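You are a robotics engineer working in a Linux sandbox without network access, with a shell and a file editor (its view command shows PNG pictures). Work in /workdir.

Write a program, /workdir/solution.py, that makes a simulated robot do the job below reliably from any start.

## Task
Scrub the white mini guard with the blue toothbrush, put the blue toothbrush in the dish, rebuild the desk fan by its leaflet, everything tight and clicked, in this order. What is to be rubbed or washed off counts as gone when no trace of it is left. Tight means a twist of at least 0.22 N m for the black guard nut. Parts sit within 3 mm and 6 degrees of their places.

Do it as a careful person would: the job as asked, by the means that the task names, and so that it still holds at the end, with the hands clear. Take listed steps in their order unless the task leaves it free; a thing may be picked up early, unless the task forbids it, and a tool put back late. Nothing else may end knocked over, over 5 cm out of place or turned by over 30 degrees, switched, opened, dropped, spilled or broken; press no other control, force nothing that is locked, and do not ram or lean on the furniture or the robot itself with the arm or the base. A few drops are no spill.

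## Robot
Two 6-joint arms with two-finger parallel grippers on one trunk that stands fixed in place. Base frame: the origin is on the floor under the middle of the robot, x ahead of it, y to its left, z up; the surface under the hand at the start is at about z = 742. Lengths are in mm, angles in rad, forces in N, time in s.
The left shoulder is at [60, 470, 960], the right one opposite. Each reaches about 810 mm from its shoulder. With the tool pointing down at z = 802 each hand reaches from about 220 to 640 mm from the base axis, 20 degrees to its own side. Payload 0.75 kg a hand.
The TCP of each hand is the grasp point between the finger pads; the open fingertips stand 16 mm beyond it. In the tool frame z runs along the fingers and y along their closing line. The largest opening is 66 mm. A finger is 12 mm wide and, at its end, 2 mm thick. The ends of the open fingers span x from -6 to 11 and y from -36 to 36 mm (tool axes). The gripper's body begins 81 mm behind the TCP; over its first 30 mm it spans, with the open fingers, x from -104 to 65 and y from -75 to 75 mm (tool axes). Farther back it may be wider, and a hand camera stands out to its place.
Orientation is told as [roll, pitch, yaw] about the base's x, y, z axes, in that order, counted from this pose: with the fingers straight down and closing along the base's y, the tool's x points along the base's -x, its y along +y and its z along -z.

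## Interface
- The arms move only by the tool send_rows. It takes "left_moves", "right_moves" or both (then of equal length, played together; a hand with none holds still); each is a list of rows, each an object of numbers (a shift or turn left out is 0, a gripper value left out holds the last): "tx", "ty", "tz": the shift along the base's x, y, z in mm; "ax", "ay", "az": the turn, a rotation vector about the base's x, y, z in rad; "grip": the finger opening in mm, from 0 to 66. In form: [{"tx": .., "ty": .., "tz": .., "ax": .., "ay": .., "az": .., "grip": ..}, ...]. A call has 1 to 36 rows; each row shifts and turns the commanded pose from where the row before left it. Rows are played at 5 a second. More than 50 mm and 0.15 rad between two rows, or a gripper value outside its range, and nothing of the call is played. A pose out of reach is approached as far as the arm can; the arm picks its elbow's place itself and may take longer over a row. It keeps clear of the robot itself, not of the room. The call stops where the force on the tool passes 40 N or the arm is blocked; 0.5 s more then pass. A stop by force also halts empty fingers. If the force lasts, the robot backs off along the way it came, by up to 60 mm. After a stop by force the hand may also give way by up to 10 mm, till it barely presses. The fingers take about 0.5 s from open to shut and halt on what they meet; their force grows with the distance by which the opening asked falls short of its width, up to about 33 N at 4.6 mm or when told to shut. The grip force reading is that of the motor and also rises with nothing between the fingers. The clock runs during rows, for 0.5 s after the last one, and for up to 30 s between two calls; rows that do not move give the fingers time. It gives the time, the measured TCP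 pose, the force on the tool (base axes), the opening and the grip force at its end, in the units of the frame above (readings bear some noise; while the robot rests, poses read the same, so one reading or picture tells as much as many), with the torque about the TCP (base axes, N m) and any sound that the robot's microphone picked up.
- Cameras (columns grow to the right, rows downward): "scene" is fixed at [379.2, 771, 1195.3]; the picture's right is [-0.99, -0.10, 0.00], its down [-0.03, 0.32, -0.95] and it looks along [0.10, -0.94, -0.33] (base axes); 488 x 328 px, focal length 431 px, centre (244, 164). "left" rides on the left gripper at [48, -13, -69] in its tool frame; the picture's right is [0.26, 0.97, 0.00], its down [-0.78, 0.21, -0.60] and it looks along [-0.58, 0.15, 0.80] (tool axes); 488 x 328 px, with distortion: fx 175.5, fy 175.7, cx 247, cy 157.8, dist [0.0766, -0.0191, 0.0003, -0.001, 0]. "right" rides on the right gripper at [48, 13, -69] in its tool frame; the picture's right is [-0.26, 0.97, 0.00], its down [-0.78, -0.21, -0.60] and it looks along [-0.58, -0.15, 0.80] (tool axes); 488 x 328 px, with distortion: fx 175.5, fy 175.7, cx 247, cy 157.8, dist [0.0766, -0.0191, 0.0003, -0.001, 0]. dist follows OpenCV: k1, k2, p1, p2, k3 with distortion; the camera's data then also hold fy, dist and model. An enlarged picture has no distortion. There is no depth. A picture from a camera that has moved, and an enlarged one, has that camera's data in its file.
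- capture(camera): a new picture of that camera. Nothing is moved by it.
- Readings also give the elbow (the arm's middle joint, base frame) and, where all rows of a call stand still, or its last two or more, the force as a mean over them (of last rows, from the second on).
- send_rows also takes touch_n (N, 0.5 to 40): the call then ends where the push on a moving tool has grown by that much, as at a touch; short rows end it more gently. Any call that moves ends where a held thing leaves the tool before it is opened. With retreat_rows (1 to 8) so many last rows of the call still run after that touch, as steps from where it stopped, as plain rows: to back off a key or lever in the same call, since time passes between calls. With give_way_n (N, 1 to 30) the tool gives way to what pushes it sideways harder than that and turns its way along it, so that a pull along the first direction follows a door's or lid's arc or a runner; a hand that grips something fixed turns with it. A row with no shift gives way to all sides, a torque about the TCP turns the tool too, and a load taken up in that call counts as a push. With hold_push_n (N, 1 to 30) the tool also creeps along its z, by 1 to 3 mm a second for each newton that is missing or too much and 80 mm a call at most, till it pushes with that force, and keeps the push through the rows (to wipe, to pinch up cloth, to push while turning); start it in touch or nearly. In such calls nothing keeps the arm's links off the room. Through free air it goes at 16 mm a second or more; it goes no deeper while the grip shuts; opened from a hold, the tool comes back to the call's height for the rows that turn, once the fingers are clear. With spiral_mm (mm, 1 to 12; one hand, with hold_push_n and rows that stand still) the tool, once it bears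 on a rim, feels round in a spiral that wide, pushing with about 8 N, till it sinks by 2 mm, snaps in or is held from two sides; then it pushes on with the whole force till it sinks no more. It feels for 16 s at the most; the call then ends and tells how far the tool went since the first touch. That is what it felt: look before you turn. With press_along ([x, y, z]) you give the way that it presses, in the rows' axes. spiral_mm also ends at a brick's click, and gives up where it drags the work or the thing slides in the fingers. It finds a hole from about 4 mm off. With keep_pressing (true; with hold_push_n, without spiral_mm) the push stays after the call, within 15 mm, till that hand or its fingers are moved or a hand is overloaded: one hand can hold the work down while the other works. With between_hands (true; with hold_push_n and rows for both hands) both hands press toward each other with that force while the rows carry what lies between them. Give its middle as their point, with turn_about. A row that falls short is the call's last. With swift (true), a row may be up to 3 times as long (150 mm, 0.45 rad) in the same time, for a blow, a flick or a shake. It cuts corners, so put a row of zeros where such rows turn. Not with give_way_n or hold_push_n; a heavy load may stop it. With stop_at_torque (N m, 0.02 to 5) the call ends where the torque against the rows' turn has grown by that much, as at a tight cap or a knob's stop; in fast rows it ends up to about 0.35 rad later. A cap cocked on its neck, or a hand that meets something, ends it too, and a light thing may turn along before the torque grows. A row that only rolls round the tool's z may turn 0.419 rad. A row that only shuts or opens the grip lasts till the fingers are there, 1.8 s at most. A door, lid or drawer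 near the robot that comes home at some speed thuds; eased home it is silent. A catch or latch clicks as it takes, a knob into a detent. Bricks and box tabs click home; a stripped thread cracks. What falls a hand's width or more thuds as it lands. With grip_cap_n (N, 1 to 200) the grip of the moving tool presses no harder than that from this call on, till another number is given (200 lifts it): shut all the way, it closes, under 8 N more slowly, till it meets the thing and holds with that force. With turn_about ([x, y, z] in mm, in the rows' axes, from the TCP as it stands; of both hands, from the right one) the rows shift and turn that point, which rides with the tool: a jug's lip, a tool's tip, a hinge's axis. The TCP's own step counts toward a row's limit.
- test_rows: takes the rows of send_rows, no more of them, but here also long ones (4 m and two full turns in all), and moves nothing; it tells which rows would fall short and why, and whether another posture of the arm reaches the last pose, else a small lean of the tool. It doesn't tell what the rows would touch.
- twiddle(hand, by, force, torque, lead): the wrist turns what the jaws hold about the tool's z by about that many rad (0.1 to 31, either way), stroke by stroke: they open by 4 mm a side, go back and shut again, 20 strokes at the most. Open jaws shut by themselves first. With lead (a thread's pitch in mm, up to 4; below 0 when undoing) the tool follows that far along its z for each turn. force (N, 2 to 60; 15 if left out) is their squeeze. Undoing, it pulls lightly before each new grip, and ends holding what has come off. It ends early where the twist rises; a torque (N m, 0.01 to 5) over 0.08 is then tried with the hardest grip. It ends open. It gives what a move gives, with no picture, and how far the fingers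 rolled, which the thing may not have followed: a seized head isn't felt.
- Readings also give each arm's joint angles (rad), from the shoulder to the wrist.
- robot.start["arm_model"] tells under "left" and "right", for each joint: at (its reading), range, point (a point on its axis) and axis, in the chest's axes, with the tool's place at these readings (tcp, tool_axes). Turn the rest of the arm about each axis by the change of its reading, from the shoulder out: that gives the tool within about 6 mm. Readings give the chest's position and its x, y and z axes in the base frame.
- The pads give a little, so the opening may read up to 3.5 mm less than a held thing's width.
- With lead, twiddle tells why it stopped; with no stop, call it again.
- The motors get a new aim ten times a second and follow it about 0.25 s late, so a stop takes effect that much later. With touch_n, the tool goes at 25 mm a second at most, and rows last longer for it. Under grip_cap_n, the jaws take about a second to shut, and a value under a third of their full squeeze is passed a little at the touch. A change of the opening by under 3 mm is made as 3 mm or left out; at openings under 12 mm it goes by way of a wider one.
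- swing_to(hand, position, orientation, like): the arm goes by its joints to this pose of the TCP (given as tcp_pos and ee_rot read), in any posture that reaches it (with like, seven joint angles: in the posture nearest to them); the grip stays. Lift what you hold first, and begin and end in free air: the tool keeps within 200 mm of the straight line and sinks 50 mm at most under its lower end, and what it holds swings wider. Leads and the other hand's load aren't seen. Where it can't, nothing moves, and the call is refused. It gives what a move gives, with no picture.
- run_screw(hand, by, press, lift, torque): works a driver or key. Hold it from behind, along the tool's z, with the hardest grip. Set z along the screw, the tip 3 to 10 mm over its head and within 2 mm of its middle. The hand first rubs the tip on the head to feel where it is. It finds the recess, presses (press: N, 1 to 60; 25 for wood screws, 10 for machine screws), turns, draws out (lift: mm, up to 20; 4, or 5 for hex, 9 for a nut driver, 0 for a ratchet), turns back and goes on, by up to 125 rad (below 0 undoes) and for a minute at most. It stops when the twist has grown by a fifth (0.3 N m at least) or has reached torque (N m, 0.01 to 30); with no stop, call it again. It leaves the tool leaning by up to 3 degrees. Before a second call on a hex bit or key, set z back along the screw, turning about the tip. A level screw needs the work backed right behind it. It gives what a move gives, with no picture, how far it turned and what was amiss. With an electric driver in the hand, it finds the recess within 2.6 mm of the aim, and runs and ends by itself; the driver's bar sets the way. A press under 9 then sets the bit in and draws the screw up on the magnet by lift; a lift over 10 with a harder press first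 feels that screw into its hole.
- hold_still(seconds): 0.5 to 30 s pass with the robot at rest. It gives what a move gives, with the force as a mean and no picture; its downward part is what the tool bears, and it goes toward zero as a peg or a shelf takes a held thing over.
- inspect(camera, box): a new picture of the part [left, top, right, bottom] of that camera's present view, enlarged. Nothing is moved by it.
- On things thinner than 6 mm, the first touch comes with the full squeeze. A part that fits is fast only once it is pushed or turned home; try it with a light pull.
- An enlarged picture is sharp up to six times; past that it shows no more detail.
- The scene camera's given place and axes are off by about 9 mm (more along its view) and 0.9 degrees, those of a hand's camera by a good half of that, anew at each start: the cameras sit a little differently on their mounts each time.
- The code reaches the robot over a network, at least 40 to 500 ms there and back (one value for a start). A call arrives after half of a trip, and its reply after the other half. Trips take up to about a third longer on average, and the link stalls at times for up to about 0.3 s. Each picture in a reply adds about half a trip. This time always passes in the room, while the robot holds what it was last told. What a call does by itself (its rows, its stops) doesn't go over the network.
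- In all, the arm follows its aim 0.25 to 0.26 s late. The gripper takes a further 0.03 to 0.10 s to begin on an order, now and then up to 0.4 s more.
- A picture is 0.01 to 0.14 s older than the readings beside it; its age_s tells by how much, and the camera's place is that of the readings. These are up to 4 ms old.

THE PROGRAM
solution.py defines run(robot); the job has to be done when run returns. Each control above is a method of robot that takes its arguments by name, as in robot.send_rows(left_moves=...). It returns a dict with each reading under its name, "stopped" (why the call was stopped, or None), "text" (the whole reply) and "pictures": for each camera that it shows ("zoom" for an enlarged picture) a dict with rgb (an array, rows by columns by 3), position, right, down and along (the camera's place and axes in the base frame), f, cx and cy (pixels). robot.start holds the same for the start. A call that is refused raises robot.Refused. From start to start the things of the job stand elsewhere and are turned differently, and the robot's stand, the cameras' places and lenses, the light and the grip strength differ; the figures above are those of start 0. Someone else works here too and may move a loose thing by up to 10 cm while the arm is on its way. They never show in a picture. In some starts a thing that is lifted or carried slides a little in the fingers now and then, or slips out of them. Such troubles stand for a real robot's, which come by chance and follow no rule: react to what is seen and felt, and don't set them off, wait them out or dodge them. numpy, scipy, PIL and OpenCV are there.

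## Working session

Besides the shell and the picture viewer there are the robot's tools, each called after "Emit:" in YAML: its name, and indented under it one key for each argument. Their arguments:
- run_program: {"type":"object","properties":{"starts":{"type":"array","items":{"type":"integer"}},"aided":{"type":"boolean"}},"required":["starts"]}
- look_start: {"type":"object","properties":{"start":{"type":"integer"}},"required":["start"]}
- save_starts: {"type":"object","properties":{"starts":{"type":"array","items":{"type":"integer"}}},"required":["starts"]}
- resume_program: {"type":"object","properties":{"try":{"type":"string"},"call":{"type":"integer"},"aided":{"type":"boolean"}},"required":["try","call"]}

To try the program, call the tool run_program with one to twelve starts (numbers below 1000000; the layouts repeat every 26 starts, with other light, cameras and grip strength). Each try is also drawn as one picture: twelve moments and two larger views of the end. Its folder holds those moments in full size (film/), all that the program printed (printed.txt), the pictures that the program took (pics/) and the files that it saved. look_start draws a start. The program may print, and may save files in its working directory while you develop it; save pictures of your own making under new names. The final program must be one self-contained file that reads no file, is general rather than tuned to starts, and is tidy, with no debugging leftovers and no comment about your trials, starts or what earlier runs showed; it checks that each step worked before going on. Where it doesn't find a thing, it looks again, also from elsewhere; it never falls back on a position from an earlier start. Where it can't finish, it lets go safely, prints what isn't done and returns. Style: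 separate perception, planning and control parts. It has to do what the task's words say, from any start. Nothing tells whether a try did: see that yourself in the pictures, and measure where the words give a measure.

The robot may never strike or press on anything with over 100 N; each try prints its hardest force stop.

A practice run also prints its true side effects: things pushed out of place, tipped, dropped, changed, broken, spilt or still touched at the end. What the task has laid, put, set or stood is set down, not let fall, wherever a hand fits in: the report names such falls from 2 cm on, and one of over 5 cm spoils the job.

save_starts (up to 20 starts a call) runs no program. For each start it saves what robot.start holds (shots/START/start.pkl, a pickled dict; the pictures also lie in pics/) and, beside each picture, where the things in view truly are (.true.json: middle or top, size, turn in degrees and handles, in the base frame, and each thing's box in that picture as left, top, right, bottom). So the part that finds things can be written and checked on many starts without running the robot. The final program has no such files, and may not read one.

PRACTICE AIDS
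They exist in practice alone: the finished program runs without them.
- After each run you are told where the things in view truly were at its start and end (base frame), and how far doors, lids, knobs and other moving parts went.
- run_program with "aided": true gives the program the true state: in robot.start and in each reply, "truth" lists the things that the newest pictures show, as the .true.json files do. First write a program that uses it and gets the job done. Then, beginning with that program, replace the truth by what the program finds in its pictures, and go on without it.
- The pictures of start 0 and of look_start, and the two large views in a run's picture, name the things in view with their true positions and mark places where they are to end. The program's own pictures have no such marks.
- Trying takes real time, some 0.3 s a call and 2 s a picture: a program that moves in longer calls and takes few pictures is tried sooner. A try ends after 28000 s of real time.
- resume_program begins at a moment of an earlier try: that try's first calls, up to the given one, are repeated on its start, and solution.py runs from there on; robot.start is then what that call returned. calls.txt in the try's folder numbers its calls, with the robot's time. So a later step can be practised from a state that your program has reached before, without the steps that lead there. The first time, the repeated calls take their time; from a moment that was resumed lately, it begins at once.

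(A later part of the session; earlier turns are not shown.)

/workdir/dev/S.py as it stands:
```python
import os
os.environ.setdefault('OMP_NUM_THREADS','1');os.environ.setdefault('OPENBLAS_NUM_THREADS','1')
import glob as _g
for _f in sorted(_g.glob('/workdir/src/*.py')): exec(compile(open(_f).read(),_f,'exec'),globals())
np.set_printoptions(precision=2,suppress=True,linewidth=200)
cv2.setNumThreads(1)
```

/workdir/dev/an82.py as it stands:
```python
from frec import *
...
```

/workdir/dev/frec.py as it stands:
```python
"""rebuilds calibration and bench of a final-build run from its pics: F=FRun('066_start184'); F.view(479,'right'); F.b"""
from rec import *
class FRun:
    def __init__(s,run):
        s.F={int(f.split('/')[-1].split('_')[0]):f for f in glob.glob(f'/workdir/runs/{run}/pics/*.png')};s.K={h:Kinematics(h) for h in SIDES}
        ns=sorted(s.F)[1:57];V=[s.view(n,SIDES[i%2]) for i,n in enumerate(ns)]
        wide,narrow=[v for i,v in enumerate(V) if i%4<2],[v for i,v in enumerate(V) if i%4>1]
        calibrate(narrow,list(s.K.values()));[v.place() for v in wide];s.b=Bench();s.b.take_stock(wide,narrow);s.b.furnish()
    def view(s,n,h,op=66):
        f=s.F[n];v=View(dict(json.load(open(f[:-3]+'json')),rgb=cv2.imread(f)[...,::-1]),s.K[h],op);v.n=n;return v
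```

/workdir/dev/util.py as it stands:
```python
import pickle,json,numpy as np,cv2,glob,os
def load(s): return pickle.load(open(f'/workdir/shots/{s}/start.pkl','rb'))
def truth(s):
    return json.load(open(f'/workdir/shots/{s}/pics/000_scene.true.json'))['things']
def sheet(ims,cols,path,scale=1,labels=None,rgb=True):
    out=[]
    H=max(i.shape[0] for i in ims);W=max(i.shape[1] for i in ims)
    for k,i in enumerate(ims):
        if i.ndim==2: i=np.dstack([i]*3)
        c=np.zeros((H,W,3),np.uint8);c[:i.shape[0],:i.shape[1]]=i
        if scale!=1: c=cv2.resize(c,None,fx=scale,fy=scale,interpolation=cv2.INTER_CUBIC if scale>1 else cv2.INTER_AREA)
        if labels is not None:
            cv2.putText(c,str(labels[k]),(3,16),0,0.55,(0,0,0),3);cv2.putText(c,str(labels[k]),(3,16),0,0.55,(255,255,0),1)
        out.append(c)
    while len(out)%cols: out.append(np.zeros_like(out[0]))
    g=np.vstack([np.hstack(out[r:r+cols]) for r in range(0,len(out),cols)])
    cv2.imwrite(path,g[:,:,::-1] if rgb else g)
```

```bash
cd /workdir; cat runs/074_start134/trace.txt | head -80; ls runs/074_start134 | head -20; cat dev/an82.py; cat dev/rec.py
```

```text
0 0 ===== find the things cpu 1
76 69 cal 0.35 [ 22.3   1.3 -10.4 -34.3  -3.  -67.9  -5.6   3.4   5. ] [-14.7   1.   -8.1   4.5  50.4  31.1  -6.   -0.    7.9]
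76 69   fit motor best_match 0.82/0.5 at [444.4 -49.5 744. ] d -0.6 0.5 2.0 /-1 -8 -12
76 69   fit white best_match 0.94/0.9 at [432.6 221.7 744.6] d 0.1 -0.8 2.6 /-1 -3 14
76 69   fit teal best_match 0.69/0.7 at [661.5 -63.5 744.5] d -1.0 -1.0 2.5 /2 2 20
76 69   fit yellow best_match 0.81/0.4 at [656.2 183.9 744.9] d 11.2 -8.6 2.9 /1 4 -0
76 69   fit blue best_match 0.93/0.9 at [ 526.  -204.4  745.5] d -4.0 -1.9 3.5 /-0 -0 5
76 69   fit dish best_match 0.85/0.8 at [323.8 -73.1 743.9] d 1.3 1.9 1.9 /-0 7 9
76 69   fit black best_match 0.77/0.4 at [610.8 329.1 745.8] d 3.3 1.6 3.8 /-7 4 -0
76 69   fit orange best_match 0.94/0.4 at [677.9 308.9 748.2] d 10.4 1.4 6.2 /-0 -1 0
76 69   fit orange best_match 0.94/0.4 at [677.9 308.9 748.2] d 10.4 1.4 6.2 /-0 -1 0
76 69   fit orange best_match 0.44/0.4 at [429.5 223.9 743.7] d -0.5 1.4 1.7 /0 0 -0
76 69   fit orange best_match 0.23/0.4 at [ 499.5 -207.6  738.6] d 2.0 7.4 -3.4 /-0 -0 -0
76 69   fit orange best_match 0.26/0.4 at [ 519.7 -209.7  739.6] d 2.2 5.3 -2.4 /-0 0 -0
76 69   fit orange best_match 0.21/0.4 at [ 480.  -207.1  738. ] d 2.5 5.4 -4.0 /-0 -0 -0
76 69   fit orange best_match 0.36/0.4 at [654.9 192.4 749.2] d -0.1 -5.1 7.2 /-1 0 -0
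76 69   fit orange best_match 0.33/0.4 at [650.2 345.1 732. ] d 15.2 0.1 -10.0 /-0 0 -0
76 69   fit orange best_match 0.37/0.4 at [ 541.7 -210.4  742.7] d -3.3 7.1 0.7 /0 0 0
76 69   fit orange best_match 0.35/0.4 at [663.2 190.9 741.5] d -9.3 -1.6 -0.5 /0 -0 -0
76 69   fit orange best_match 0.33/0.4 at [ 460.4 -206.3  738.5] d 0.4 11.2 -3.5 /0 -0 -0
76 69   fit orange best_match 0.36/0.4 at [650.3 177.6 750.6] d 0.3 2.6 8.6 /-1 -0 0
76 69   fit orange best_match 0.23/0.4 at [774.4 -76.4 744.7] d 1.9 -3.9 2.7 /-0 0 0
76 69 !! Trying to find the things: not found: orange rim cap.
76 69 recover
154 168 cal 0.35 [ 23.8   3.  -11.1 -35.   -2.5 -68.4  -5.5   3.8   4.8] [-15.3   1.6  -6.9   5.3  50.7  31.9  -6.2  -0.    7.7]
154 168   fit orange best_match 0.89/0.4 at [677.8 307.9 747. ] d 12.8 -2.1 5.0 /-0 0 -0
154 168   fit orange best_match 0.46/0.4 at [429.5 224.2 742.8] d 2.0 -0.8 0.8 /-0 0 -0
154 168   fit orange best_match 0.30/0.4 at [ 525.3 -210.1  740.1] d 2.8 7.4 -1.9 /0 -0 -0
154 168   fit orange best_match 0.26/0.4 at [ 498.1 -208.5  740.4] d 3.1 9.0 -1.6 /-0 -0 0
154 168   fit orange best_match 0.36/0.4 at [652.9 191.4 749.1] d 0.4 -3.6 7.1 /-0 -0 0
154 168   fit orange best_match 0.26/0.4 at [643.4 344.2 731.1] d 13.4 -3.3 -10.9 /-1 -0 -0
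154 168   fit orange best_match 0.23/0.4 at [ 479.8 -207.6  739.2] d 2.3 4.9 -2.8 /-0 0 -0
154 168   fit orange best_match 0.34/0.4 at [664.6 186.5 742. ] d -7.9 -6.0 -0.0 /0 0 0
154 168   fit orange best_match 0.42/0.4 at [ 453.9 -207.   740. ] d -6.1 10.5 -2.0 /-0 0 -0
154 168   fit orange best_match 0.24/0.4 at [701.9 215.  740.2] d 1.9 0.0 -1.8 /0 0 -0
154 168   fit orange best_match 0.37/0.4 at [651.2 176.1 749.9] d 1.2 3.6 7.9 /-1 0 0
154 168   fit orange best_match 0.27/0.4 at [777.2 -67.8 741.9] d 4.7 -0.3 -0.1 /0 0 -0
154 168 !! Trying to find the things: not found: orange rim cap.
154 168 recover
232 247 cal 0.38 [ 23.1   3.  -10.8 -35.4  -4.1 -67.9  -5.7   3.4   5.6] [-15.3   2.8  -7.6   4.8  49.6  31.   -6.2  -0.    7.8]
232 247   fit orange best_match 0.84/0.4 at [678.  308.5 746.5] d 13.0 -4.0 4.5 /-0 -0 0
232 247   fit orange best_match 0.45/0.4 at [430.7 224.1 741.9] d 0.7 -3.4 -0.1 /-0 0 -0
232 247   fit orange best_match 0.42/0.4 at [652.5 192.5 750.1] d -12.5 -2.5 8.1 /-0 -1 -0
232 247   fit orange best_match 0.46/0.4 at [ 453.4 -207.3  740.6] d -1.6 5.2 -1.4 /0 1 -0
232 247   fit orange best_match 0.32/0.4 at [ 493.5 -209.1  740.6] d 1.0 3.4 -1.4 /0 0 -0
232 247   fit orange best_match 0.38/0.4 at [651.6 191.5 749.3] d 6.6 -6.0 7.3 /0 -1 -0
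232 247   fit orange best_match 0.48/0.4 at [ 536.5 -209.5  741.6] d 4.0 3.0 -0.4 /0 -0 -0
232 247   fit orange best_match 0.17/0.4 at [640.4 344.5 732.9] d 10.4 -5.5 -9.1 /-0 0 -0
232 247   fit orange best_match 0.29/0.4 at [266.2 346.1 735.2] d -11.3 -6.4 -6.8 /-0 0 0
232 247   fit orange best_match 0.41/0.4 at [590.9 344.2 730.3] d 5.9 -3.3 -11.7 /-1 0 0
232 247   fit orange best_match 0.21/0.4 at [704.4 217.2 739.4] d 4.4 -0.3 -2.6 /0 0 -0
232 247   fit orange best_match 0.31/0.4 at [ 513.  -210.2  741.5] d 0.5 2.3 -0.5 /1 0 -0
232 247 !! Trying to find the things: not found: orange rim cap.
232 247 recover
310 326 cal 0.35 [ 23.2   2.8 -11.5 -34.3  -2.9 -68.4  -5.4   3.5   4.8] [-15.2   1.8  -8.2   4.7  51.   31.7  -6.   -0.    7.2]
310 326   fit orange best_match 0.94/0.4 at [678.  308.1 748.1] d 13.0 0.6 6.1 /-0 -1 0
310 326   fit orange best_match 0.44/0.4 at [429.6 223.8 743.6] d -0.4 1.3 1.6 /0 1 -0
310 326   fit orange best_match 0.21/0.4 at [ 498.4 -208.3  738.8] d 0.9 6.7 -3.2 /-0 -0 -0
310 326   fit orange best_match 0.24/0.4 at [ 479.6 -208.7  739.2] d 2.1 6.3 -2.8 /0 0 0
310 326   fit orange best_match 0.34/0.4 at [ 537.1 -209.9  740.2] d 4.6 5.1 -1.8 /0 -1 0
310 326   fit orange best_match 0.35/0.4 at [665.5 187.8 742. ] d -4.5 -7.2 0.0 /0 0 0
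310 326   fit orange best_match 0.37/0.4 at [651.6 190.9 749.6] d 6.6 -4.1 7.6 /0 -0 -0
310 326   fit orange best_match 0.31/0.4 at [648.6 344.6 731.7] d 16.1 -0.4 -10.3 /-1 -0 0
310 326   fit orange best_match 0.22/0.4 at [449.1 335.4 736.9] d -0.9 -7.1 -5.1 /-0 -0 -0
310 326   fit orange best_match 0.32/0.4 at [ 460.  -206.8  738.1] d 2.5 8.2 -3.9 /0 0 0
310 326   fit orange best_match 0.42/0.4 at [652.7 175.6 750.8] d 2.7 3.1 8.8 /-0 1 0
310 326   fit orange best_match 0.26/0.4 at [ 550.3 -212.9  739.7] d -7.2 4.6 -2.3 /0 0 -0
310 326 !! Trying to find the things: not found: orange rim cap.
310 326 recover
388 405 cal 0.36 [ 24.1   3.9 -11.3 -34.7  -3.  -66.7  -5.5   3.6   4.9] [-14.8   3.9  -8.4   4.8  50.6  32.4  -6.   -0.1   7.3]
388 405   fit orange best_match 0.92/0.4 at [677.5 308.  746.7] d 12.5 -2.0 4.7 /-0 -0 0
388 405   fit orange best_match 0.46/0.4 at [429.5 223.9 742.5] d 2.0 -1.1 0.5 /-0 0 -0
388 405   fit orange best_match 0.27/0.4 at [ 503.8 -209.2  741. ] d 1.3 5.8 -1.0 /-0 -0 0
388 405   fit orange best_match 0.30/0.4 at [ 526.3 -209.8  738.9] d 3.8 7.7 -3.1 /0 -0 -0
388 405   fit orange best_match 0.41/0.4 at [653.4 195.9 743.1] d 3.4 -1.6 1.1 /1 -0 -0
388 405   fit orange best_match 0.37/0.4 at [667.3 188.4 739.6] d -2.7 -4.1 -2.4 /0 0 -0
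388 405   fit orange best_match 0.36/0.4 at [ 454.9 -207.1  739.2] d -7.6 10.4 -2.8 /0 1 -0
388 405   fit orange best_match 0.24/0.4 at [ 483.6 -207.9  739. ] d 1.1 4.6 -3.0 /-0 0 -0
388 405   fit orange best_match 0.31/0.4 at [646.9 344.4 730.5] d 14.4 -3.1 -11.5 /-1 0 -0
388 405   fit orange best_match 0.41/0.4 at [ 540.2 -210.7  742.2] d -4.8 6.8 0.2 /0 0 0
calls.txt
data.pkl
film
film.png
fits
pics
printed.txt
solution.py
trace.txt
from frec import *
import resource,time,frec
mem('start');c=frec.calibrate
def cal(*a): mem('views');r=c(*a);mem('cal %.2f'%r);return r
frec.calibrate=cal;f0=Bench.furnish
Bench.furnish=lambda s:(mem('stock'),f0(s))
F=FRun(sys.argv[1]);print(F.view(sorted(F.F)[3],'left').rgb.shape,[t.pose[:3,3].round(2).tolist() for t in F.b.things])
"""load a dev run: R=Run('027_start14'); R.views {n:View}; R.fits; R.rows; R.show(ns)"""
from S import *
from util import *
from logs import draw,top,side,ortho,groups,tri
import spy,sys
PARTS={p.name:p for p in list(globals().values()) if isinstance(p,Part)}
class Run:
    def __init__(s,run):
        s.D=D=spy.records(run);s.K=K={1:Kinematics('right'),-1:Kinematics('left')}
        for d in D:
            if d[0]=='cal':
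                for g,a,b in d[1]: K[g].joint_error,K[g].mount_error=a,b
        s.raw={d[1]:d for d in D if d[0]=='view'};s.fits=[d for d in D if d[0]=='fit'];s.rows={d[1]:d for d in D if d[0]=='rows'};s.cks=[d for d in D if d[0]=='ck']
    def view(s,n):
        d=s.raw[n];v=View(dict(d[2],rgb=cv2.imdecode(d[2]['rgb'],1)),s.K[d[3]],d[4]);v.n=n;return v
    def views(s,a=0,b=1e9): return [s.view(n) for n in s.raw if a<=n<=b]
    def tool(s,n,h):
        r=s.rows[n][3];k=s.K[1 if h=='right' else -1]
        return k.forward(k.joints(pose(Rotation.from_euler('xyz',r[h+'_ee_rot']).as_matrix()@TOOL_DOWN,r[h+'_tcp_pos']))+k.joint_error)
    def cmd(s,n,h):
        k=s.K[1 if h=='right' else -1];T=s.rows[n][4][h]
        for r in s.rows[n][2].get(h+'_moves',[]): T=nudged(T,np.array([r.get(x,0) for x in('tx','ty','tz','ax','ay','az')],float))
        return k.forward(k.joints(T)+k.joint_error)
    def bench(s,word):
        st=[d for d in s.cks if word in d[3]][0][4];b=Bench();b.plane,b.fixtures=st['plane'],st['fixtures']
        for t,d in zip(b.things,st['things']): t.__dict__.update(d)
        return b
    def show(s,ns,cols=4,w=360,path='/workdir/v/a.png'):
        ims=[];L=[]
        for n in ns:
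            F=[f for f in s.fits if f[1]==n and len(f[4])<6]
            f=max(F,key=lambda f:f[8]) if F else None
            for m in (f[4] if f else [n]):
                v=s.view(m);k=w/max(v.rgb.shape[1],v.rgb.shape[0]*1.25)
                ims.append(draw(v,PARTS[f[2]].edges,f[7],k) if f and f[2] in PARTS else cv2.resize(v.rgb,None,fx=k,fy=k,interpolation=cv2.INTER_AREA));L.append(f'{m}'+(' %.2f'%f[8] if f else ''))
        sheet(ims,min(cols,len(ims)),path,labels=L)
if __name__=='__main__':
    Run(sys.argv[1]).show([int(a) for a in sys.argv[2:]],w=int(os.environ.get('W',360)),cols=int(os.environ.get('C',4)))
```

```bash
cd /workdir; cat src/32_find.py src/35_parts.py
```

```text
# ======================================================================
# Perception: finding parts on the bench
# ======================================================================

Mark = collections.namedtuple("Mark", "tone z inside outside")


def marks(tone, contrast, z, inside, outside):
    """Pairs of places at a height z, the tone being higher by the contrast at the first of each."""
    inside, outside = np.broadcast_arrays(np.array(inside, float)[..., :2], np.array(outside, float)[..., :2])
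    return [Mark(tuple(tone / contrast), z, a, b) for a, b in zip(inside, outside)]


def halo(tone, contrast, z, inside, outside, count=12):
    return marks(tone, contrast, z, inside * spokes(count), outside * spokes(count))


def stripe(tone, contrast, z, xs, inside, outside):
    return marks(tone, contrast, z, [(x, s * inside) for x in xs for s in (1, -1)],
                 [(x, s * outside) for x in xs for s in (1, -1)])


class Mosaic:
    """An area seen from straight above: for each height, the median of several views."""

    CELL = 2.5

    def __init__(self, views, low, high, floor, hidden):
        self.views, self.floor, self.hidden = views, floor, hidden
        self.grid = np.stack(np.meshgrid(*(np.arange(a, b, self.CELL) for a, b in zip(low, high)), [0.0],
                                         indexing="ij"), -1)[:, :, 0]
        self.levels = {}
        self.gains = np.zeros((len(views), 1, 1, 3), np.float32)
        sparse_stack = self.stack(self.grid[::4, ::4] + floor * UP)
        for _ in range(3):
            excess = sparse_stack - self.gains - self.median(sparse_stack - self.gains)
            self.gains[:, 0, 0] += np.nan_to_num(self.median(excess.reshape(len(views), -1, 3).swapaxes(0, 1)))

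    @staticmethod
    def median(stack):
        ordered, count = np.sort(stack, 0), np.isfinite(stack).sum(0, keepdims=True)
        return (np.take_along_axis(ordered, count // 2, 0) + np.take_along_axis(ordered, (count - 1) // 2, 0))[0] / 2

    def stack(self, points):
        def colours(view):
            seen = view.shows(points) & (unit(view.eye - points)[..., 2] > 0.5) & ~self.hidden(view.eye, points)
            return np.where(seen[..., None], view.sample(view.log_colour, points), np.nan)

        return np.array([colours(view) for view in self.views])

    def level(self, z):
        if z not in self.levels:
            strips = np.array_split(self.grid + (self.floor + z) * UP, 6)
            self.levels[z] = np.vstack([self.median(self.stack(strip) - self.gains) for strip in strips])
        return self.levels[z]

    def matches(self, pattern, yaws, count, allowed):
        """The best of the allowed places for a pattern of marks, as (score, pose)."""
        rim = int(max(norm(p) for mark in pattern for p in mark[2:]) / self.CELL) + 2
        tones = {(tone, z): np.pad(self.level(z) @ np.float32(tone), rim, constant_values=np.nan)
                 for tone, z in {mark[:2] for mark in pattern}}
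        rows, columns = self.grid.shape[:2]
        scores = np.zeros((len(yaws), rows, columns), np.float32)
        for score, yaw in zip(scores, yaws):
            for tone, z, *places in pattern:
                (i, j), (k, m) = np.rint(np.array(places) @ rot_z(yaw)[:2, :2].T / self.CELL).astype(int) + rim
                contrast = tones[tone, z][i:i + rows, j:j + columns] - tones[tone, z][k:k + rows, m:m + columns]
                score += np.clip(cv2.patchNaNs(contrast, 0), -0.5, 1) / len(pattern)
        scores = ndimage.gaussian_filter(scores, 0.6, mode=("wrap", "nearest", "nearest"))
        best, found = np.where(allowed(self.grid), scores.max(0), -1), []
        for _ in range(count):
            i, j = np.unravel_index(best.argmax(), best.shape)
            found.append((float(best[i, j]), upright(self.grid[i, j] + self.floor * UP, yaws[scores[:, i, j].argmax()])))
            best[norm(self.grid - self.grid[i, j]) < 18] = -1
        return found


def pattern_scores(pattern, poses, views):
    """How well a pattern matches, at each of these poses, in the views that face it."""
    tones, poses = np.array([mark[0] for mark in pattern]), np.asarray(poses)
    points = (poses[:, :3] @ np.array([(*place, z, 1) for _, z, *pair in pattern for place in pair]).T).swapaxes(1, 2)
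    total, count = 0.0, 0
    for view in views:
        facing = (unit(view.eye - poses[:, :3, 3]) * poses[:, :3, 2]).sum(1, keepdims=True) > 0.28
        colours, seen = view.sample(view.log_colour, points), view.shows(points)
        seen = seen[:, ::2] & seen[:, 1::2] & facing
        total += seen * np.clip(((colours[:, ::2] - colours[:, 1::2]) * tones).sum(-1), -0.5, 1)
        count += seen
    return (total / np.maximum(count, 2)).mean(1)


def home_in(pattern, guess, views):
    """The score and pose of a pattern's best match in the views near a guess, at any height and slant."""
    places = np.array([(*place, z) for _, z, *pair in pattern for place in pair])
    views = sorted(views, key=lambda view: (-view.shows(apply(guess, places[None])).mean().round(1), norm(view.eye - guess[:3, 3])))[:8]
    slant = 0.2 if np.abs(places[:, :2]).max() > 50 else 0.0
    twists = np.random.default_rng(0).normal(size=(14, 150, 6)) * [9, 9, 12, slant, slant, 0.4 * slant]
    for batch, spread in zip(twists, np.geomspace(1, 0.1, len(twists))):
        poses = [guess] + [nudged(guess, spread * twist) for twist in batch]
        score, guess = max(zip(pattern_scores(pattern, poses, views), poses), key=lambda match: match[0] - 0.1 * tilt_of(match[1]))
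    return float(score), guess


def leaning_hubs(hub, foot, views, count=5):
    """The best poses for the marks of a guard's hub, if the guard leans on something that stands at `foot`."""
    poses = np.array([pose(slant, foot + far * way + z * UP - hub[0].z * slant[:, 2])
                      for far in range(55, 250, 7) for way in spokes(far)
                      for slant in [rot_z(bearing(way)) @ rot_y(0.8)] for z in range(25, 150, 7)])
    scores = np.concatenate([pattern_scores(hub, batch, views) for batch in np.array_split(poses, 40)])
    for _ in range(count):
        best = poses[scores.argmax()]
        scores[norm(poses[:, :3, 3] - best[:3, 3]) < 40] = -1
        yield best


def slant_about_hub(hub, rim, guess, views):
    """The pose at which the marks of a guard's rim match as well as those of its hub."""
    pivot, random = pose(p=hub[0].z * UP), np.random.default_rng(0)
    for stage, spread in enumerate([(5, 0.1), (3, 0.1), (3, 0.3), (3, 0.3), (3, 0.3), (2, 0.1), (2, 0.05), (1, 0.02)]):
        poses = [guess] + [nudged(guess @ pivot, twist) @ inverse(pivot) for twist in random.normal(size=(500, 6)) * np.repeat(spread, 3)]
        guess = poses[pattern_scores(hub if stage < 2 else hub + rim, poses, views).argmax()]
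    return guess


# ======================================================================
# Perception: the parts, each with its origin under its middle
# ======================================================================

Grasp = collections.namedtuple("Grasp", "tool cost")
GOOD_FIT = 0.4


@dataclasses.dataclass(eq=False)
class Part:
    name: str
    radius: float
    height: float
    period: float           # the turn after which it looks the same; 0 if it is round
    pattern: list           # marks by which it is found
    edges: np.ndarray       # edges by which it is measured
    solids: list
    grasps: tuple = ()
    width: float = 0.0      # the fingers' opening when they hold it
    opening: float = 0.0    # their opening when they come and go
    hands: tuple = SIDES    # those that may bring it to its place
    sure_fit: float = GOOD_FIT                                     # the rating that tells it from other things
    lying: np.ndarray = dataclasses.field(default_factory=pose)    # its pose on a level surface
    tumbles: tuple = (pose(),)                                     # how it may have turned over from there
    fallen_pattern: list = None                                    # marks that it shows in all those poses

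    @property
    def yaws(self):
        """The turns at which to try its pattern."""
        return np.arange(0, self.period, 6 / self.radius) if self.period else [0.0]

    def rating(self, fit):
        return fit.share

    def fit_near(self, guess, views, freedom, reach=10.0):
        return fit_edges(self.edges, guess, views, freedom, reach)

    def fit_standing(self, guess, views):
        return self.fit_near(guess, views, leeway(4, 2, 0.005, 0.04 if self.period else 0.001))

    def fit_tumbled(self, guess, views, floor):
        """The best fit if the part may lie aslant, at another height or turned over, though most likely flat on the floor."""
        views = sorted(views, key=lambda view: -view.shows(apply(guess, self.edges[None, :, :3])).mean().round(1))[:6]
        fits = [fit_loosely(self.edges, guess @ tumble, views) for tumble in self.tumbles]
        best = max([self.fit_standing(guess, views)] + fits, key=self.rating)
        x, y, _ = apply(best.pose, self.height / 2 * UP)
        flat = self.fit_standing(upright([x, y, floor], yaw_of(best.pose)) @ self.lying, views)
        return flat if self.rating(flat) > max(self.sure_fit, self.rating(best) - 0.03) else best


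CAP_MIDDLE = 8 * UP


def tipped_cap(yaw, tilt):
    return pose(rot_z(yaw) @ rot_y(tilt), CAP_MIDDLE) @ pose(p=-CAP_MIDDLE)


class Cap(Part):
    """A rim cap. Its outline is the same either way up, so that only the hole in its bottom tells its ends apart."""

    def fit_tumbled(self, guess, views, floor):
        fit = super().fit_tumbled(upright(apply(guess, CAP_MIDDLE) - CAP_MIDDLE), views, floor)
        if not self.is_orange(fit.pose, views):
            return fit._replace(share=0.0)
        axis = fit.pose[:3, 2] * (1 if sum(self.right_way_round(fit.pose, view) for view in views) >= 0 else -1)
        tilt = math.acos(np.clip(axis[2], -1, 1))
        aslant = wrap(tilt, math.pi / 2)
        tipped = tipped_cap(bearing(axis), tilt - aslant * (abs(aslant) < 0.3))
        return fit._replace(pose=shifted(tipped, apply(fit.pose, 0.9 * CAP_MIDDLE) + 0.8 * axis - CAP_MIDDLE))

    @staticmethod
    def is_orange(T, views):
        """By its edges alone, a patch of yellow between teal wires would pass for a cap."""
        points = apply(T, [4 * spokes(8) + CAP_MIDDLE])
        redness = [np.median(view.sample(view.log_colour, points) @ RED) for view in views if view.shows(points).all()]
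        return np.percentile(redness or [0.0], 75) > 0.36

    @staticmethod
    def right_way_round(T, view):
        """Positive if the end that the view shows looks as it should at this pose, else negative."""
        facing = unit(view.eye - apply(T, CAP_MIDDLE)) @ T[:3, 2]
        depths = (14.4 * (facing > 0) + np.arange(-2, 2.1, 0.4))[:, None, None] * UP
        edge, middle = (np.percentile(view.sample(view.log_colour, apply(T, r * spokes(12) + depths)) @ LIGHT, 30, axis=1)
                        for r in (5.5, 1.5))
        say('    end %.2f %.2f'%(facing,(edge-middle).max())) if view.lens.focal[0]>400 else 0 #DEV
        return facing * np.clip(0.13 - (edge - middle).max(), -0.15, 0.15) * view.shows(apply(T, depths)).all()


@dataclasses.dataclass(eq=False)
class Guard(Part):
    """A wire guard. Its rings match at any turn, so that only its two tabs tell how it is turned."""

    hub: list = None
    rim: list = None

    def rating(self, fit):
        return min(fit.share, fit.turn_share + 0.15)

    def best_turn(self, T, views, limit):
        return max((fit_edges(self.edges, T @ pose(rot_z(turn)), views, leeway(1, 0.5, 0.005, 0.03), 5)
                    for turn in np.arange(0.05 - limit, limit, 0.1)), key=lambda fit: fit.turn_share)

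    def fit_near(self, guess, views, freedom, reach=10.0):
        """The best fit near a guess, or at another turn if the tabs clearly match better there."""
        fit = super().fit_near(guess, views, freedom, reach)
        limit = math.pi / 2 if len(views) > 1 and fit.turn_share < 0.55 else 0.5
        turned = self.best_turn(fit.pose, views, limit) if fit.share > GOOD_FIT else fit
        return turned if turned.turn_share > fit.turn_share + 0.26 / len(views) else fit

    def leaning_fits(self, foot, views):
        """Fits for the guard if it leans on something that stands at `foot`."""
        for guess in leaning_hubs(self.hub, foot, views):
            shown = {view: view.shows(apply(guess, self.edges[None, :, :3])).mean() for view in views
                     if unit(view.eye - guess[:3, 3]) @ guess[:3, 2] > 0.28}
            if len(best := sorted((view for view in shown if shown[view] > 0.3), key=shown.get)[-6:]) > 1:
                fit = fit_edges(self.edges, slant_about_hub(self.hub, self.rim, guess, best), best, leeway(3, 3, 0.05, 0.001))
                yield self.best_turn(fit.pose, best, math.pi / 2)


def round_grasps(z, leans, yaws=(0.0,)):
    """Grasps across a round part, down to the height z; a hand that leans far forward has its camera too low to see it well."""
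    return tuple(Grasp(fingertip([0, 0, z], lean, yaw), 3 * lean ** 2 + 30 * max(0.0, lean - 0.6))
                 for lean in leans for yaw in yaws)


MOTOR_TOP, TAB_TOP, PIN_REACH = 94.5, 38.0, 113.0
SMALL_LEANS = (-0.15, 0, 0.15, 0.3, 0.45, 0.6, 0.75)

MOTOR = Part(
    "motor", 80, 144, 2 * math.pi,
    halo(LIGHT, 0.6, 95, 36, 48, 16) + stripe(LIGHT, 0.5, 38, (62, 70, 78), 3, 22),
    np.vstack([ring(LIGHT, 41.4, MOTOR_TOP, 60, side=FAR), ring(LIGHT, 41.4, MOTOR_TOP, 32, side=NEAR),
               rod(DARK, (0, 0, MOTOR_TOP + 21), (0, 0, MOTOR_TOP + 30), 3, 4)]
              + [rod(DARK, (27 * s, 0, MOTOR_TOP + 1), (27 * s, 0, MOTOR_TOP + 6), 2.5, 2) for s in BOTH]
              + [ring(LIGHT, 2.6, 11.5, 6, 46 * s, 46 * t) for s in BOTH for t in BOTH]),
    [solid(0, 12, half=(58, 58)), solid(0, 66, half=(22, 57)), solid(0, MOTOR_TOP, r=42),
     solid(28, 56, 52, r=12.5), solid(20, 47, 70, r=12.5), solid(9, 37, 86, r=12.5),
     solid(90, 144, r=12), solid(90, 103, half=(27, 0), r=2.5)])

WHITE_HUB = halo(LIGHT, 0.5, 3, 31, 44, 10) + halo(LIGHT, 0.4, 3, 19, 5, 6)

WHITE_GUARD = Guard(
    "white mini guard", 122, 38, math.pi,
    WHITE_HUB + stripe(LIGHT, 0.4, 38, (-119, -108, 108, 119), 5, 17),
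    np.vstack([ring(LIGHT, 37.1, 2, 48), ring(LIGHT, 100, 36, 48, wire=2.1), ring(LIGHT, 74, 6, 24, wire=1.3)]
              + [flanks(LIGHT, (x, x + 15), 9, TAB_TOP) for x in (103, -118)]
              + [rod(DARK, (PIN_REACH * s, 0, TAB_TOP), (PIN_REACH * s, 0, 46), 3, 4) for s in BOTH]
              + [ring(DARK, 3.4, 2, 8, 27 * s) for s in BOTH]),
    [solid(0, 3, r=37), solid(3, 7, r=75), solid(6, 14, r=86, hole=79), solid(10, 22, r=94, hole=87), solid(18, 38, r=102, hole=95)]
    + [solid(33, TAB_TOP, 111 * s, half=(11, 9)) for s in BOTH] + [solid(TAB_TOP, 54, PIN_REACH * s, r=3) for s in BOTH],
    tuple(Grasp(pose(rot_z(0.5 + math.pi * k / 4)) @ pose(rot_y(0.43), [100, 0, 36]) @ pinch([0, 0, 0], lean, s * math.pi / 2, 20),
                8 * lean ** 2) for k in range(4) for s in BOTH for lean in (0, 0.25, 0.5)),
    width=2.1, opening=26, hub=WHITE_HUB, rim=halo(LIGHT, 0.3, 36, 100, 107, 24))

TEAL_RIM = halo(TEAL, 0.4, 3, 100, 109, 16) + stripe(TEAL, 0.5, 3, (-118, -109, 109, 118), 4, 17)

TEAL_GUARD = Guard(
    "teal front guard", 122, 46, math.pi, TEAL_RIM,
    np.vstack([ring(-TEAL, 14.3, 46, 30), ring(TEAL, 100.3, 2, 48, wire=2.5), ring(TEAL, 74, 25, 16, wire=1.4)]
              + [ring(tone, r, z, 16, PIN_REACH * s, side=side) for s in BOTH
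                 for tone, r, z, side in ((TEAL, 9, 4, FAR), (TEAL, 9, 0, NEAR), (-TEAL, 4.1, 4, NEAR))]),
    [solid(0, 12, r=103), solid(10, 22, r=94), solid(20, 28, r=78), solid(26, 33, r=48), solid(32, 46, r=19)]
    + [solid(0, 4, PIN_REACH * s, r=9) for s in BOTH],
    round_grasps(35, (0, 0.3, 0.45, 0.6, 0.7, -0.6, -0.7, -0.8, -0.9, -1.0), np.arange(12) * math.pi / 12),
    width=36, opening=58, fallen_pattern=TEAL_RIM + halo(TEAL, 0.7, 45, 17, 6, 20),
    hub=halo(TEAL, 0.7, 45, 17, 6, 8) + halo(LIGHT, 0.7, 45, 6, 17, 8), rim=halo(TEAL, 0.42, 2, 100, 107, 24))

IMPELLER = Part(
    "yellow impeller", 24, 40, 0,
    halo(YELLOW, 0.4, 20, 66, 84, 24) + halo(YELLOW, 0.5, 38, 10, 100, 12),
    np.vstack([ring(LIGHT, 18, 40, 24, side=NEAR), ring(DARK, 15.8, 40), ring(LIGHT, 10.1, 40, 24), ring(DARK, 3.3, 40, 12)]),
    [solid(0, 40, r=18), solid(1, 22, r=76)],
    round_grasps(26, (0, 0.2, 0.4, 0.55, 0.7, 0.8, 0.9)), width=34.3, opening=56, sure_fit=0.48)

NUT = Part(
    "black guard nut", 24, 14, 0,
    halo(BLACK, 0.3, 13, 17, 27, 16) + halo(BLACK, 0.15, 13, 16, 3, 8) + halo(GREY, 0.1, 13, 17, 27, 8),
    drum(BLACK, 20.8, 0, 14, 48), [solid(0, 14, r=21)],
    round_grasps(4.5, SMALL_LEANS), width=40.6, opening=53, sure_fit=0.45)

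CAP = Cap(
    "orange rim cap", 12, 16, 0,
    halo(ORANGE, 0.45, 15, 4, 16) + halo(RED, 0.16, 15, 4, 16),
    drum(ORANGE, 7.9, 0, 14.4), [solid(0, 16, r=8)],
    round_grasps(5.5, SMALL_LEANS), width=14.8, opening=26, sure_fit=0.57,
    tumbles=(pose(), *(tipped_cap(k * math.pi / 12, math.pi / 2) for k in range(12))))
FALLEN_CAP = dataclasses.replace(CAP, grasps=[Grasp(pinch(CAP_MIDDLE, s * lean, 0, 3), 0)
                                              for lean in np.arange(0.57, 2.6, 0.1) for s in BOTH])

BRUSH_HEAD = np.array([85.0, 0.0, 8.7])
BRISTLE_TIP = np.array([94.0, 0.0, 3.0])
BRUSH_AXIS = pose(rot_y(0.08), [0, 0, 20])
HANDLE_AXIS = pose(p=[0, 0, 23.8])
BRUSH_SECTIONS = [(-92, 23.5, 1.9, 1.6), (-82, 23.6, 4.4, 3.1), (-70, 23.8, 6.0, 4.4), (-55, 23.9, 7.1, 4.8),
                  (-31, 23.8, 5.9, 4.4), (-9, 24.0, 6.9, 3.8), (10, 23.7, 5.0, 3.6), (21, 21.7, 3.5, 3.2),
                  (32, 17.3, 3.4, 2.9), (40, 14.5, 3.5, 2.9), (56, 13.8, 3.9, 2.5), (68, 13.5, 6.4, 2.5), (87, 13.3, 6.5, 2.7)]


def brush_roll(angle, axis=BRUSH_AXIS):
    return axis @ pose(rot([angle, 0, 0])) @ inverse(axis)


BRUSH = Part(
    "blue toothbrush", 98, 28, 2 * math.pi,
    stripe(BLUE, 0.9, 20, (-80, -60, -40, -20, 0), 3, 14) + stripe(BLUE, 0.9, 11, (45, 68, 84), 1.5, 14)
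    + marks(BLUE, 0.8, 20, [(-82, 0), (84, 0), (-42, 5), (-42, -5)], [(-106, 0), (108, 0), (42, 6), (42, -6)]),
    np.vstack([spine(BLUE, BRUSH_SECTIONS, 5), ring(BLUE, 5.5, 14, 16, 88.5)[[-3, -2, -1, 0, 1, 2]],
               ring(BLUE, 1.0, 23.2, 8, -93.3)[3:5]]),
    [solid(20, 28, x, half=(6, 0), r=6) for x in (-83, -59, -35, -11, 13)]
    + [solid(12, 23, 35, half=(6, 0), r=4), solid(11, 17, 55, half=(6, 0), r=4), solid(3, 17, 80, half=(9, 0), r=6)],
    tuple(Grasp(pinch(BRUSH_HEAD, lean, math.pi + skew), 20 * abs(lean - 0.03) + 50 * abs(skew))
          for lean in np.arange(0.1, -0.3, -0.07) for skew in (0, 0.05, -0.05)),
    width=11.0, opening=28, hands=("right",), lying=pose(rot_y(-0.11), [0, 0, -9]),
    tumbles=tuple(BRUSH_AXIS @ pose(rot_z(yaw)) @ inverse(BRUSH_AXIS) @ brush_roll(k * math.pi / 2)
                  for yaw in (0, math.pi) for k in range(4)),
    fallen_pattern=stripe(BLUE, 0.7, 9, (-84, -74, -62, -50, 28, 34, 50, 62, 74, 84), 0.5, 14)
    + marks(BLUE, 0.7, 9, [(84, 0), (-84, 0)] * 2, [(102, 3), (-102, 3), (102, -3), (-102, -3)]))


def rolled_brush(roll):
    """The brush as a part that lies rolled by this angle and is carried by its handle."""
    grasps = [Grasp(HANDLE_AXIS @ pose(rot([-roll, 0, 0])) @ pinch([x, 0, 0], lean, yaw, 2.5), 3 * lean ** 2 + (x / 18 + 1.6) ** 4)
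              for x, lean, yaw in itertools.product((-62, -48, -30, -10, 6), np.arange(-0.75, 0.8, 0.25), (0, math.pi))]
    return dataclasses.replace(BRUSH, grasps=grasps, opening=24, hands=SIDES, lying=BRUSH.lying @ brush_roll(roll))


DISH = Part(
    "dish", 116, 13, math.pi,
    stripe(LIGHT, 0.4, 3, (-90, -45, 0, 45, 90), 17, 35)
    + marks(LIGHT, 0.4, 3, [(99 * s, 10 * t) for s in BOTH for t in BOTH], [(119 * s, 10 * t) for s in BOTH for t in BOTH]),
    np.vstack([rod(LIGHT, (-100, 28 * s, 12), (100, 28 * s, 12), 1.3, 12) for s in BOTH]
              + [rod(LIGHT, (111 * s, -20, 12), (111 * s, 20, 12), 1.3, 5) for s in BOTH]),
    [solid(0, 3, half=(110, 27)), solid(0, 13, half=(100, 17), r=13, hole=7)])

BRUSH_REST = [solid(0, 6, -26, half=(47, 13)), solid(0, 19, -66, half=(4, 13)), solid(0, 19, 10, half=(4, 13))]

# The leaflets and the other jobs' gear stand round the mat; both are given from the motor.
MAT = np.array([[-170.0, -185.0], [350.0, 420.0]])
SURROUNDINGS = [block((foot + step, 600), ys, 1.75 * next_step)
                for foot, ys in ((348, (-112, 316)), (196, (447, 900)))
                for step, next_step in itertools.pairwise((0, 15, 35, 60, 85, 115, 160))]
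SURROUNDINGS += [block((-170, 55), (432, 900), 30), solid(0, 9, 120, 467, r=35), solid(0, 68, 120, 467, r=27),
                 solid(0, 150, 120, 467, r=12), block((-60, 600), (570, 900), 105),
                 block((-10, 600), (-900, -210), 10), block((-10, 600), (-900, -360), 80)]
ROBOT_STAND = block((-300, 182), (-700, 700), 835)
```

```bash
cd /workdir; cat src/70_hands.py
```

```text
# ======================================================================
# Control: looking at things and handling them
# ======================================================================

class Askew(Trouble):
    """A held thing can't be made out where the fingers should have it."""


# The left camera's place, the point that it looks at and the hand's yaw; the right arm mirrors them.
SURVEY = [((300, 200, 1090), (430, 0), 1.1), ((450, 330, 1060), (480, 100), 0.8), ((240, 300, 1050), (560, 150), 0.5),
          ((330, 230, 1150), (620, -40), 0.2), ((470, 220, 1080), (620, 200), 0.0), ((250, 220, 1040), (400, -60), -0.2),
          ((330, 400, 1080), (500, 80), -0.5), ((260, 330, 1140), (560, -20), -0.8), ((500, 330, 1060), (560, 0), -1.1),
          ((380, 260, 1050), (400, 200), -1.4), ((300, 420, 1100), (560, 200), -1.6), ((520, 300, 1120), (420, -20), -1.9),
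          ((400, 330, 1060), (330, 40), -2.3), ((460, 280, 1100), (520, 120), -2.7)]
BRUSH_PARKING = pose(tool_rotation(0.5), [300, -270, 990])


def survey_pose(kin, eye, target, yaw):
    mirror = np.array([1, -kin.sign, 1])
    R = tool_rotation(-yaw * kin.sign)
    looks, wanted = R @ unit([-0.3, -0.1 * kin.sign, 0.96]), unit(mirror * (np.r_[target, 750] - eye))
    R = rot(unit(np.cross(looks, wanted)) * math.acos(looks @ wanted)) @ R
    return pose(R, mirror * eye - R @ kin.nominal_mount[:3, 3])


class Hands:
    """What both arms can do with the things on the bench."""

    def __init__(self, robot):
        self.link = Link(robot)
        self.arms = {side: Arm(self.link, side) for side in SIDES}
        self.bench = Bench()
        self.planner = Planner(self.bench, {side: arm.kin for side, arm in self.arms.items()})
        self.survey_shifts = itertools.cycle((0, 40, 80))

    def other(self, arm):
        return next(a for a in self.arms.values() if a is not arm)

    def obstacles(self, arm):
        """The solids that an arm has to keep clear of, the other hand among them."""
        other = self.other(arm)
        hand = [solid(z - 20, z + 20, x, y, r=20) for x, y, z in apply(other.pose, hand_points(round(other.opening))[::2])]
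        return np.vstack([self.bench.solids(arm.load, other.load), hand])

    def travel(self, arm, goal):
        legs = route(arm.kin, arm.pose, goal, arm.points, self.obstacles(arm), self.bench.floor(goal[:3, 3]))
        for leg in legs:
            arm.follow(leg, 24 if arm.load else 34)
            if arm.adrift or leg is legs[-1]:
                arm.come_to_rest()

    def park(self, arm):
        goal = BRUSH_PARKING if arm.load is self.bench.brush and arm.side == "right" else arm.parking
        if norm(difference(arm.pose, goal)[:3]) > 40:
            self.travel(arm, goal)

    def use(self, side):
        """An arm, once the other one is out of its way."""
        self.park(self.other(self.arms[side]))
        return self.arms[side]

    def holder(self, thing):
        return next((arm for arm in self.arms.values() if arm.load is thing), None)

    # ---- looking

    def survey(self):
        """Wide and narrow views of the whole bench from every empty hand, from other places than last time."""
        arms, wide, narrow = [arm for arm in self.arms.values() if arm.load is None], [], []
        shift = next(self.survey_shifts)
        for arm in arms:
            if arm.opening < 60:
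                arm.set_fingers(66)
        for eye, target, yaw in SURVEY:
            ways = {arm: arm.kin.joints(survey_pose(arm.kin, np.add(eye, [0, shift, 0]), target, yaw)) - arm.joints for arm in arms}
            shares = eased(3 + int(max(np.abs(way * [13, 13, 11, 7, 9, 8]).max() for way in ways.values())))
            self.link.play({arm: arm.aims(arm.joints + np.outer(shares, way)) for arm, way in ways.items()}, rest=2)
            wide += [arm.picture() for arm in arms]
            narrow += [arm.enlarged(Arm.STEADY_BOX) for arm in arms]
        for arm in arms:
            self.park(arm)
        return wide, narrow

    def get_bearings(self):
        """Calibrates the arms and finds the things."""
        for arm in self.arms.values():
            arm.anchor()
        wide, narrow = self.survey()
        if calibrate(narrow, [arm.kin for arm in self.arms.values()]) > 1.5:
            raise Trouble("the pictures of the hands' cameras do not agree")
        for view in wide:
            view.place()
        if missing := self.bench.take_stock(wide, narrow):
            raise Trouble("not found: " + ", ".join(thing.part.name for thing in missing))
        self.bench.furnish()

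    def face(self, arm, target, distance, turn=0.0, lean=0.0, aim=0.13):
        self.travel(arm, vantage(arm.kin, target, distance, arm.points, self.obstacles(arm), turn, lean, aim))

    @staticmethod
    def glance(arm, thing):
        return arm.close_up(thing.middle, thing.part.radius + 16)

    @staticmethod
    def match(thing, views, freedom, reach=10.0):
        """Corrects a thing's pose by these views of it."""
        fit = thing.part.fit_near(thing.pose, views, freedom, reach)
        if thing.part.rating(fit) < GOOD_FIT:
            raise Lost(thing)
        thing.pose = fit.pose

    def two_views(self, arm, thing):
        """Close views from two sides; a leaning guard shows its face only from above."""
        views, leaning = [], isinstance(thing.part, Guard) and tilt_of(thing.pose) > 0.4
        for turn in (-0.8, 0.8):
            self.face(arm, thing.middle, 150 + 0.8 * thing.part.radius, turn, 0.0 if leaning else 0.35, 0.2)
            views.append(self.glance(arm, thing))
        return views

    def measure(self, arm, thing, freedom):
        """Corrects a thing's pose by close views from two sides."""
        self.match(thing, self.two_views(arm, thing), freedom)

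    def watcher(self, point):
        """The arm that is best placed to look at a point, with its fingers out of the way."""
        arm = self.use(min(self.arms.values(), key=lambda a: norm(point - a.kin.shoulder)).side)
        if arm.load is None and arm.opening < 60:
            arm.set_fingers(66)
        return arm

    def examine(self, thing, guess):
        """Sees from close by how a thing lies that may have tipped or turned over; tells whether it is there."""
        part, seen = thing.part, dataclasses.replace(thing, pose=guess)
        fit = part.fit_tumbled(guess, self.two_views(self.watcher(seen.middle), seen), self.bench.floor(seen.middle))
        say('   examined',part.name,'%.2f'%part.rating(fit),fit.pose[:3,3],'yaw %.2f roll %.2f tilt %.2f'%(yaw_of(fit.pose),roll_of(fit.pose),tilt_of(fit.pose))) #DEV
        if part.rating(fit) > part.sure_fit:
            thing.pose, thing.lost = self.bench.levelled(part, fit.pose), False
        return not thing.lost

    def look_round(self, centre):
        """Wide and narrow views of the area round a place, and that area."""
        arm, wide, narrow = self.watcher(centre), [], []
        for turn, lean in ((-1.4, 0.1), (-0.6, 0.2), (0.0, -0.1), (0.6, 0.2), (1.4, 0.1)):
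            self.face(arm, centre, 360, turn, lean, 0.33)
            wide.append(arm.picture())
            narrow.append(arm.enlarged(Arm.STEADY_BOX))
        return wide, narrow, centre[:2] + [[-140], [140]]

    def look_all_over(self):
        for arm in self.arms.values():
            self.park(arm)
        return *self.survey(), self.bench.motor.pose[:2, 3] + MAT + [[-60], [60]]

    def search(self, thing):
        """Looks for a lost thing round where it was last seen, then all over the bench."""
        for look in (functools.partial(self.look_round, self.bench.standing(thing.middle)[:3, 3]), self.look_all_over):
            found = self.bench.find_again(thing, *look())
            if found is not None and self.examine(thing, found):
                return
        raise Trouble(f"the {thing.part.name} can't be found")

    def check_grasp(self, arm):
        """Sees how the held thing sits in the fingers by now.

        A hand hides the brush from its own camera, so it shows it to the other one.
        """
        thing, watcher = arm.load, arm
        if thing is self.bench.brush:
            self.park(arm)
            watcher = self.other(arm)
            self.face(watcher, (arm.pose @ inverse(arm.grasp))[:3, 3] + 15 * UP, 380, 0.0, 0.9)
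        thing.pose = arm.pose @ inverse(arm.grasp)
        views = [self.glance(watcher, thing)]
        if watcher is not arm:
            views.append(arm.close_up(apply(thing.pose, BRUSH_HEAD), 30))
        fit = fit_held(thing.part.edges, thing.pose, views, arm.pose)
        if fit.share < GOOD_FIT:
            raise Askew(f"the {thing.part.name} does not sit in the fingers as it should")
        thing.pose, arm.grasp = fit.pose, inverse(fit.pose) @ arm.pose

    # ---- handling

    def take(self, arm, thing, grasp, freedom):
        """Closes in on a thing from just before it, and grips it."""
        arm.reach(backed(thing.pose @ grasp.tool, 16), 12, 1.5)
        self.match(thing, [self.glance(arm, thing)], freedom, 6)
        arm.reach(thing.pose @ grasp.tool, 6, 0.7)
        arm.set_fingers(0)
        missed = apply(inverse(thing.pose @ grasp.tool), arm.pose[:3, 3])
        if arm.opening < 0.5 or abs(arm.opening - thing.part.width) > 3.5:
            arm.set_fingers(thing.part.opening)
            arm.line(backed(arm.pose, 40))
            raise Lost(thing)
        arm.load, arm.grasp = thing, grasp.tool @ pose(p=missed * [1, 0, 1])

    @staticmethod
    def release(arm, place=None):
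        """Lets go of a thing that rests at a known place, or else just where the hand has it."""
        thing = arm.load
        thing.pose = arm.pose @ inverse(arm.grasp) if place is None else place
        arm.relax()
        arm.set_fingers(thing.part.opening)
        arm.load = None
        arm.line(backed(arm.pose, 40))

    def pick(self, thing, leg):
        if load := self.arms[leg.side].load:
            self.put_back(load)
            raise Trouble(f"the {load.part.name} had to be set down first")
        arm, thing.pose = self.use(leg.side), leg.start
        turn = 0.04 if thing.part.period else 0.001
        arm.set_fingers(thing.part.opening)
        standoffs, solids = [backed(thing.pose @ leg.grasp.tool, way) for way in (55, 42, 30)], self.bench.solids(thing)
        self.travel(arm, min(standoffs, key=lambda T: round(crowding(apply(T, arm.points), solids))))
        self.match(thing, [self.glance(arm, thing)], leeway(5, 0.5, 0.005, turn), 13)
        self.take(arm, thing, leg.grasp, leeway(2, 0.3, 0.003, turn / 4))
        thing.came_from = thing.pose
        arm.line(raised(arm.pose, 3), 3)
        return arm

    def set_down(self, arm, place):
        """Sets the held thing down; if its hold can't be made out, it has to be looked for afterward."""
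        thing = arm.load
        if thing is not self.bench.brush:
            self.travel(arm, raised(place @ arm.grasp, 22))
        try:
            self.check_grasp(arm)
        except Askew:
            thing.lost = True
        if strain(arm.kin, place @ arm.grasp) == math.inf:
            place = self.planner.resting_place(thing, arm.side, arm.grasp)
        self.travel(self.use(arm.side), raised(place @ arm.grasp, 22))
        arm.reach(raised(place @ arm.grasp, 6), 8, 1.5)
        arm.line(raised(place @ arm.grasp, -1.5), 3)
        self.release(arm, place)

    def carry(self, thing, leg):
        self.set_down(self.pick(thing, leg), leg.end)

    def put_back(self, thing):
        """Sets a thing down, if a hand holds it."""
        if arm := self.holder(thing):
            self.set_down(self.use(arm.side), self.planner.resting_place(thing, arm.side, arm.grasp))

    def touch(self, side, place):
        """Lays the tips of the shut fingers on something from above; returns the arm."""
        arm = self.use(side)
        arm.set_fingers(0)
        self.travel(arm, raised(place, 15))
        arm.reach(raised(place, 4), 6)
        arm.line(raised(place, -2), 3)
        return arm

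    def turn_in_place(self, arm, turn):
        """Turns a thing that has just been picked up, low over the mat, and goes on holding it down there."""
        thing = arm.load
        start, end = thing.pose, thing.pose @ turn
        arm.follow([arm.pose] + [raised(T, 9) @ arm.grasp for T in [start] + between(start, end, 10, 0.06)], 18)
        self.check_grasp(arm)
        arm.reach(raised(end @ arm.grasp, 4), 6, 2)
        arm.line(raised(end @ arm.grasp, -2), 3)
        thing.pose = thing.came_from = end

    def fit_on(self, arm, seat, gates):
        """Threads the held part onto its seat, lining it up at each of the heights where something enters it."""
        top = gates[0] + 3
        self.travel(arm, raised(seat @ arm.grasp, top + 10))
        for offset in [np.zeros(3), np.zeros(3), *(1.6 * spokes(5))]:
            arm.settle(raised(seat @ arm.grasp, top + 10), 2)
            self.check_grasp(arm)
            if not self.planner.can_seat(arm.load, arm.side, seat @ arm.grasp, top):
                raise Askew(f"the {arm.load.part.name} has shifted too far in the fingers")
            if self.descend(arm, shifted(seat, offset) @ arm.grasp, gates):
                self.check_grasp(arm)
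                if arm.load.pose[2, 3] - seat[2, 3] < 4.6:
                    return
            arm.line(raised(seat @ arm.grasp, top + 10), 6)
        raise Trouble(f"the {arm.load.part.name} does not go onto its seat")

    @staticmethod
    def descend(arm, goal, gates):
        """Lowers the hand to the goal past each gate, feeling round where it is held up; tells whether it got there.

        A leaning hand that is held up yields forward and so jams the part on its pin; drawing it back frees it.
        """
        for gate in gates:
            below = raised(goal, gate - 9)
            arm.reach(raised(goal, gate + 3), 6)
            arm.line(below, 3)
            for radius in (1.5, 2.5, None):
                if arm.pose[2, 3] - below[2, 3] < 5:
                    break
                if radius is None:
                    return False
                say('   feel',difference(arm.pose,goal)[:3],arm.reading('ft_force')) #DEV
                arm.circle(raised(below, -1), radius)
        arm.line(raised(goal, -2.5), 4)
        if arm.pose[2, 3] - goal[2, 3] > 2.5:
            say('   jam',difference(arm.pose,goal)[:3],arm.reading('ft_force')) #DEV
            arm.circle(shifted(raised(goal, -2.5), -4 * goal[:3, 2] * [1, 1, 0]), 1.5)
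        return True

    def recover(self):
        """After trouble: notes what has left the fingers and where a hand was stopped, and lifts the hands clear."""
        for arm in self.arms.values():
            if arm.adrift:
                self.planner.mishaps.append(arm.pose)
            arm.come_to_rest()
            if arm.load is not None:
                arm.load.pose, arm.load.lost = arm.pose @ inverse(arm.grasp), False
                if arm.has_lost_load:
                    arm.load.lost, arm.load.mounted, arm.load = True, False, None
            if arm.pose[2, 3] < 940:
                arm.line(raised(arm.pose, 15) if arm.load else backed(arm.pose, 40), 8)
```

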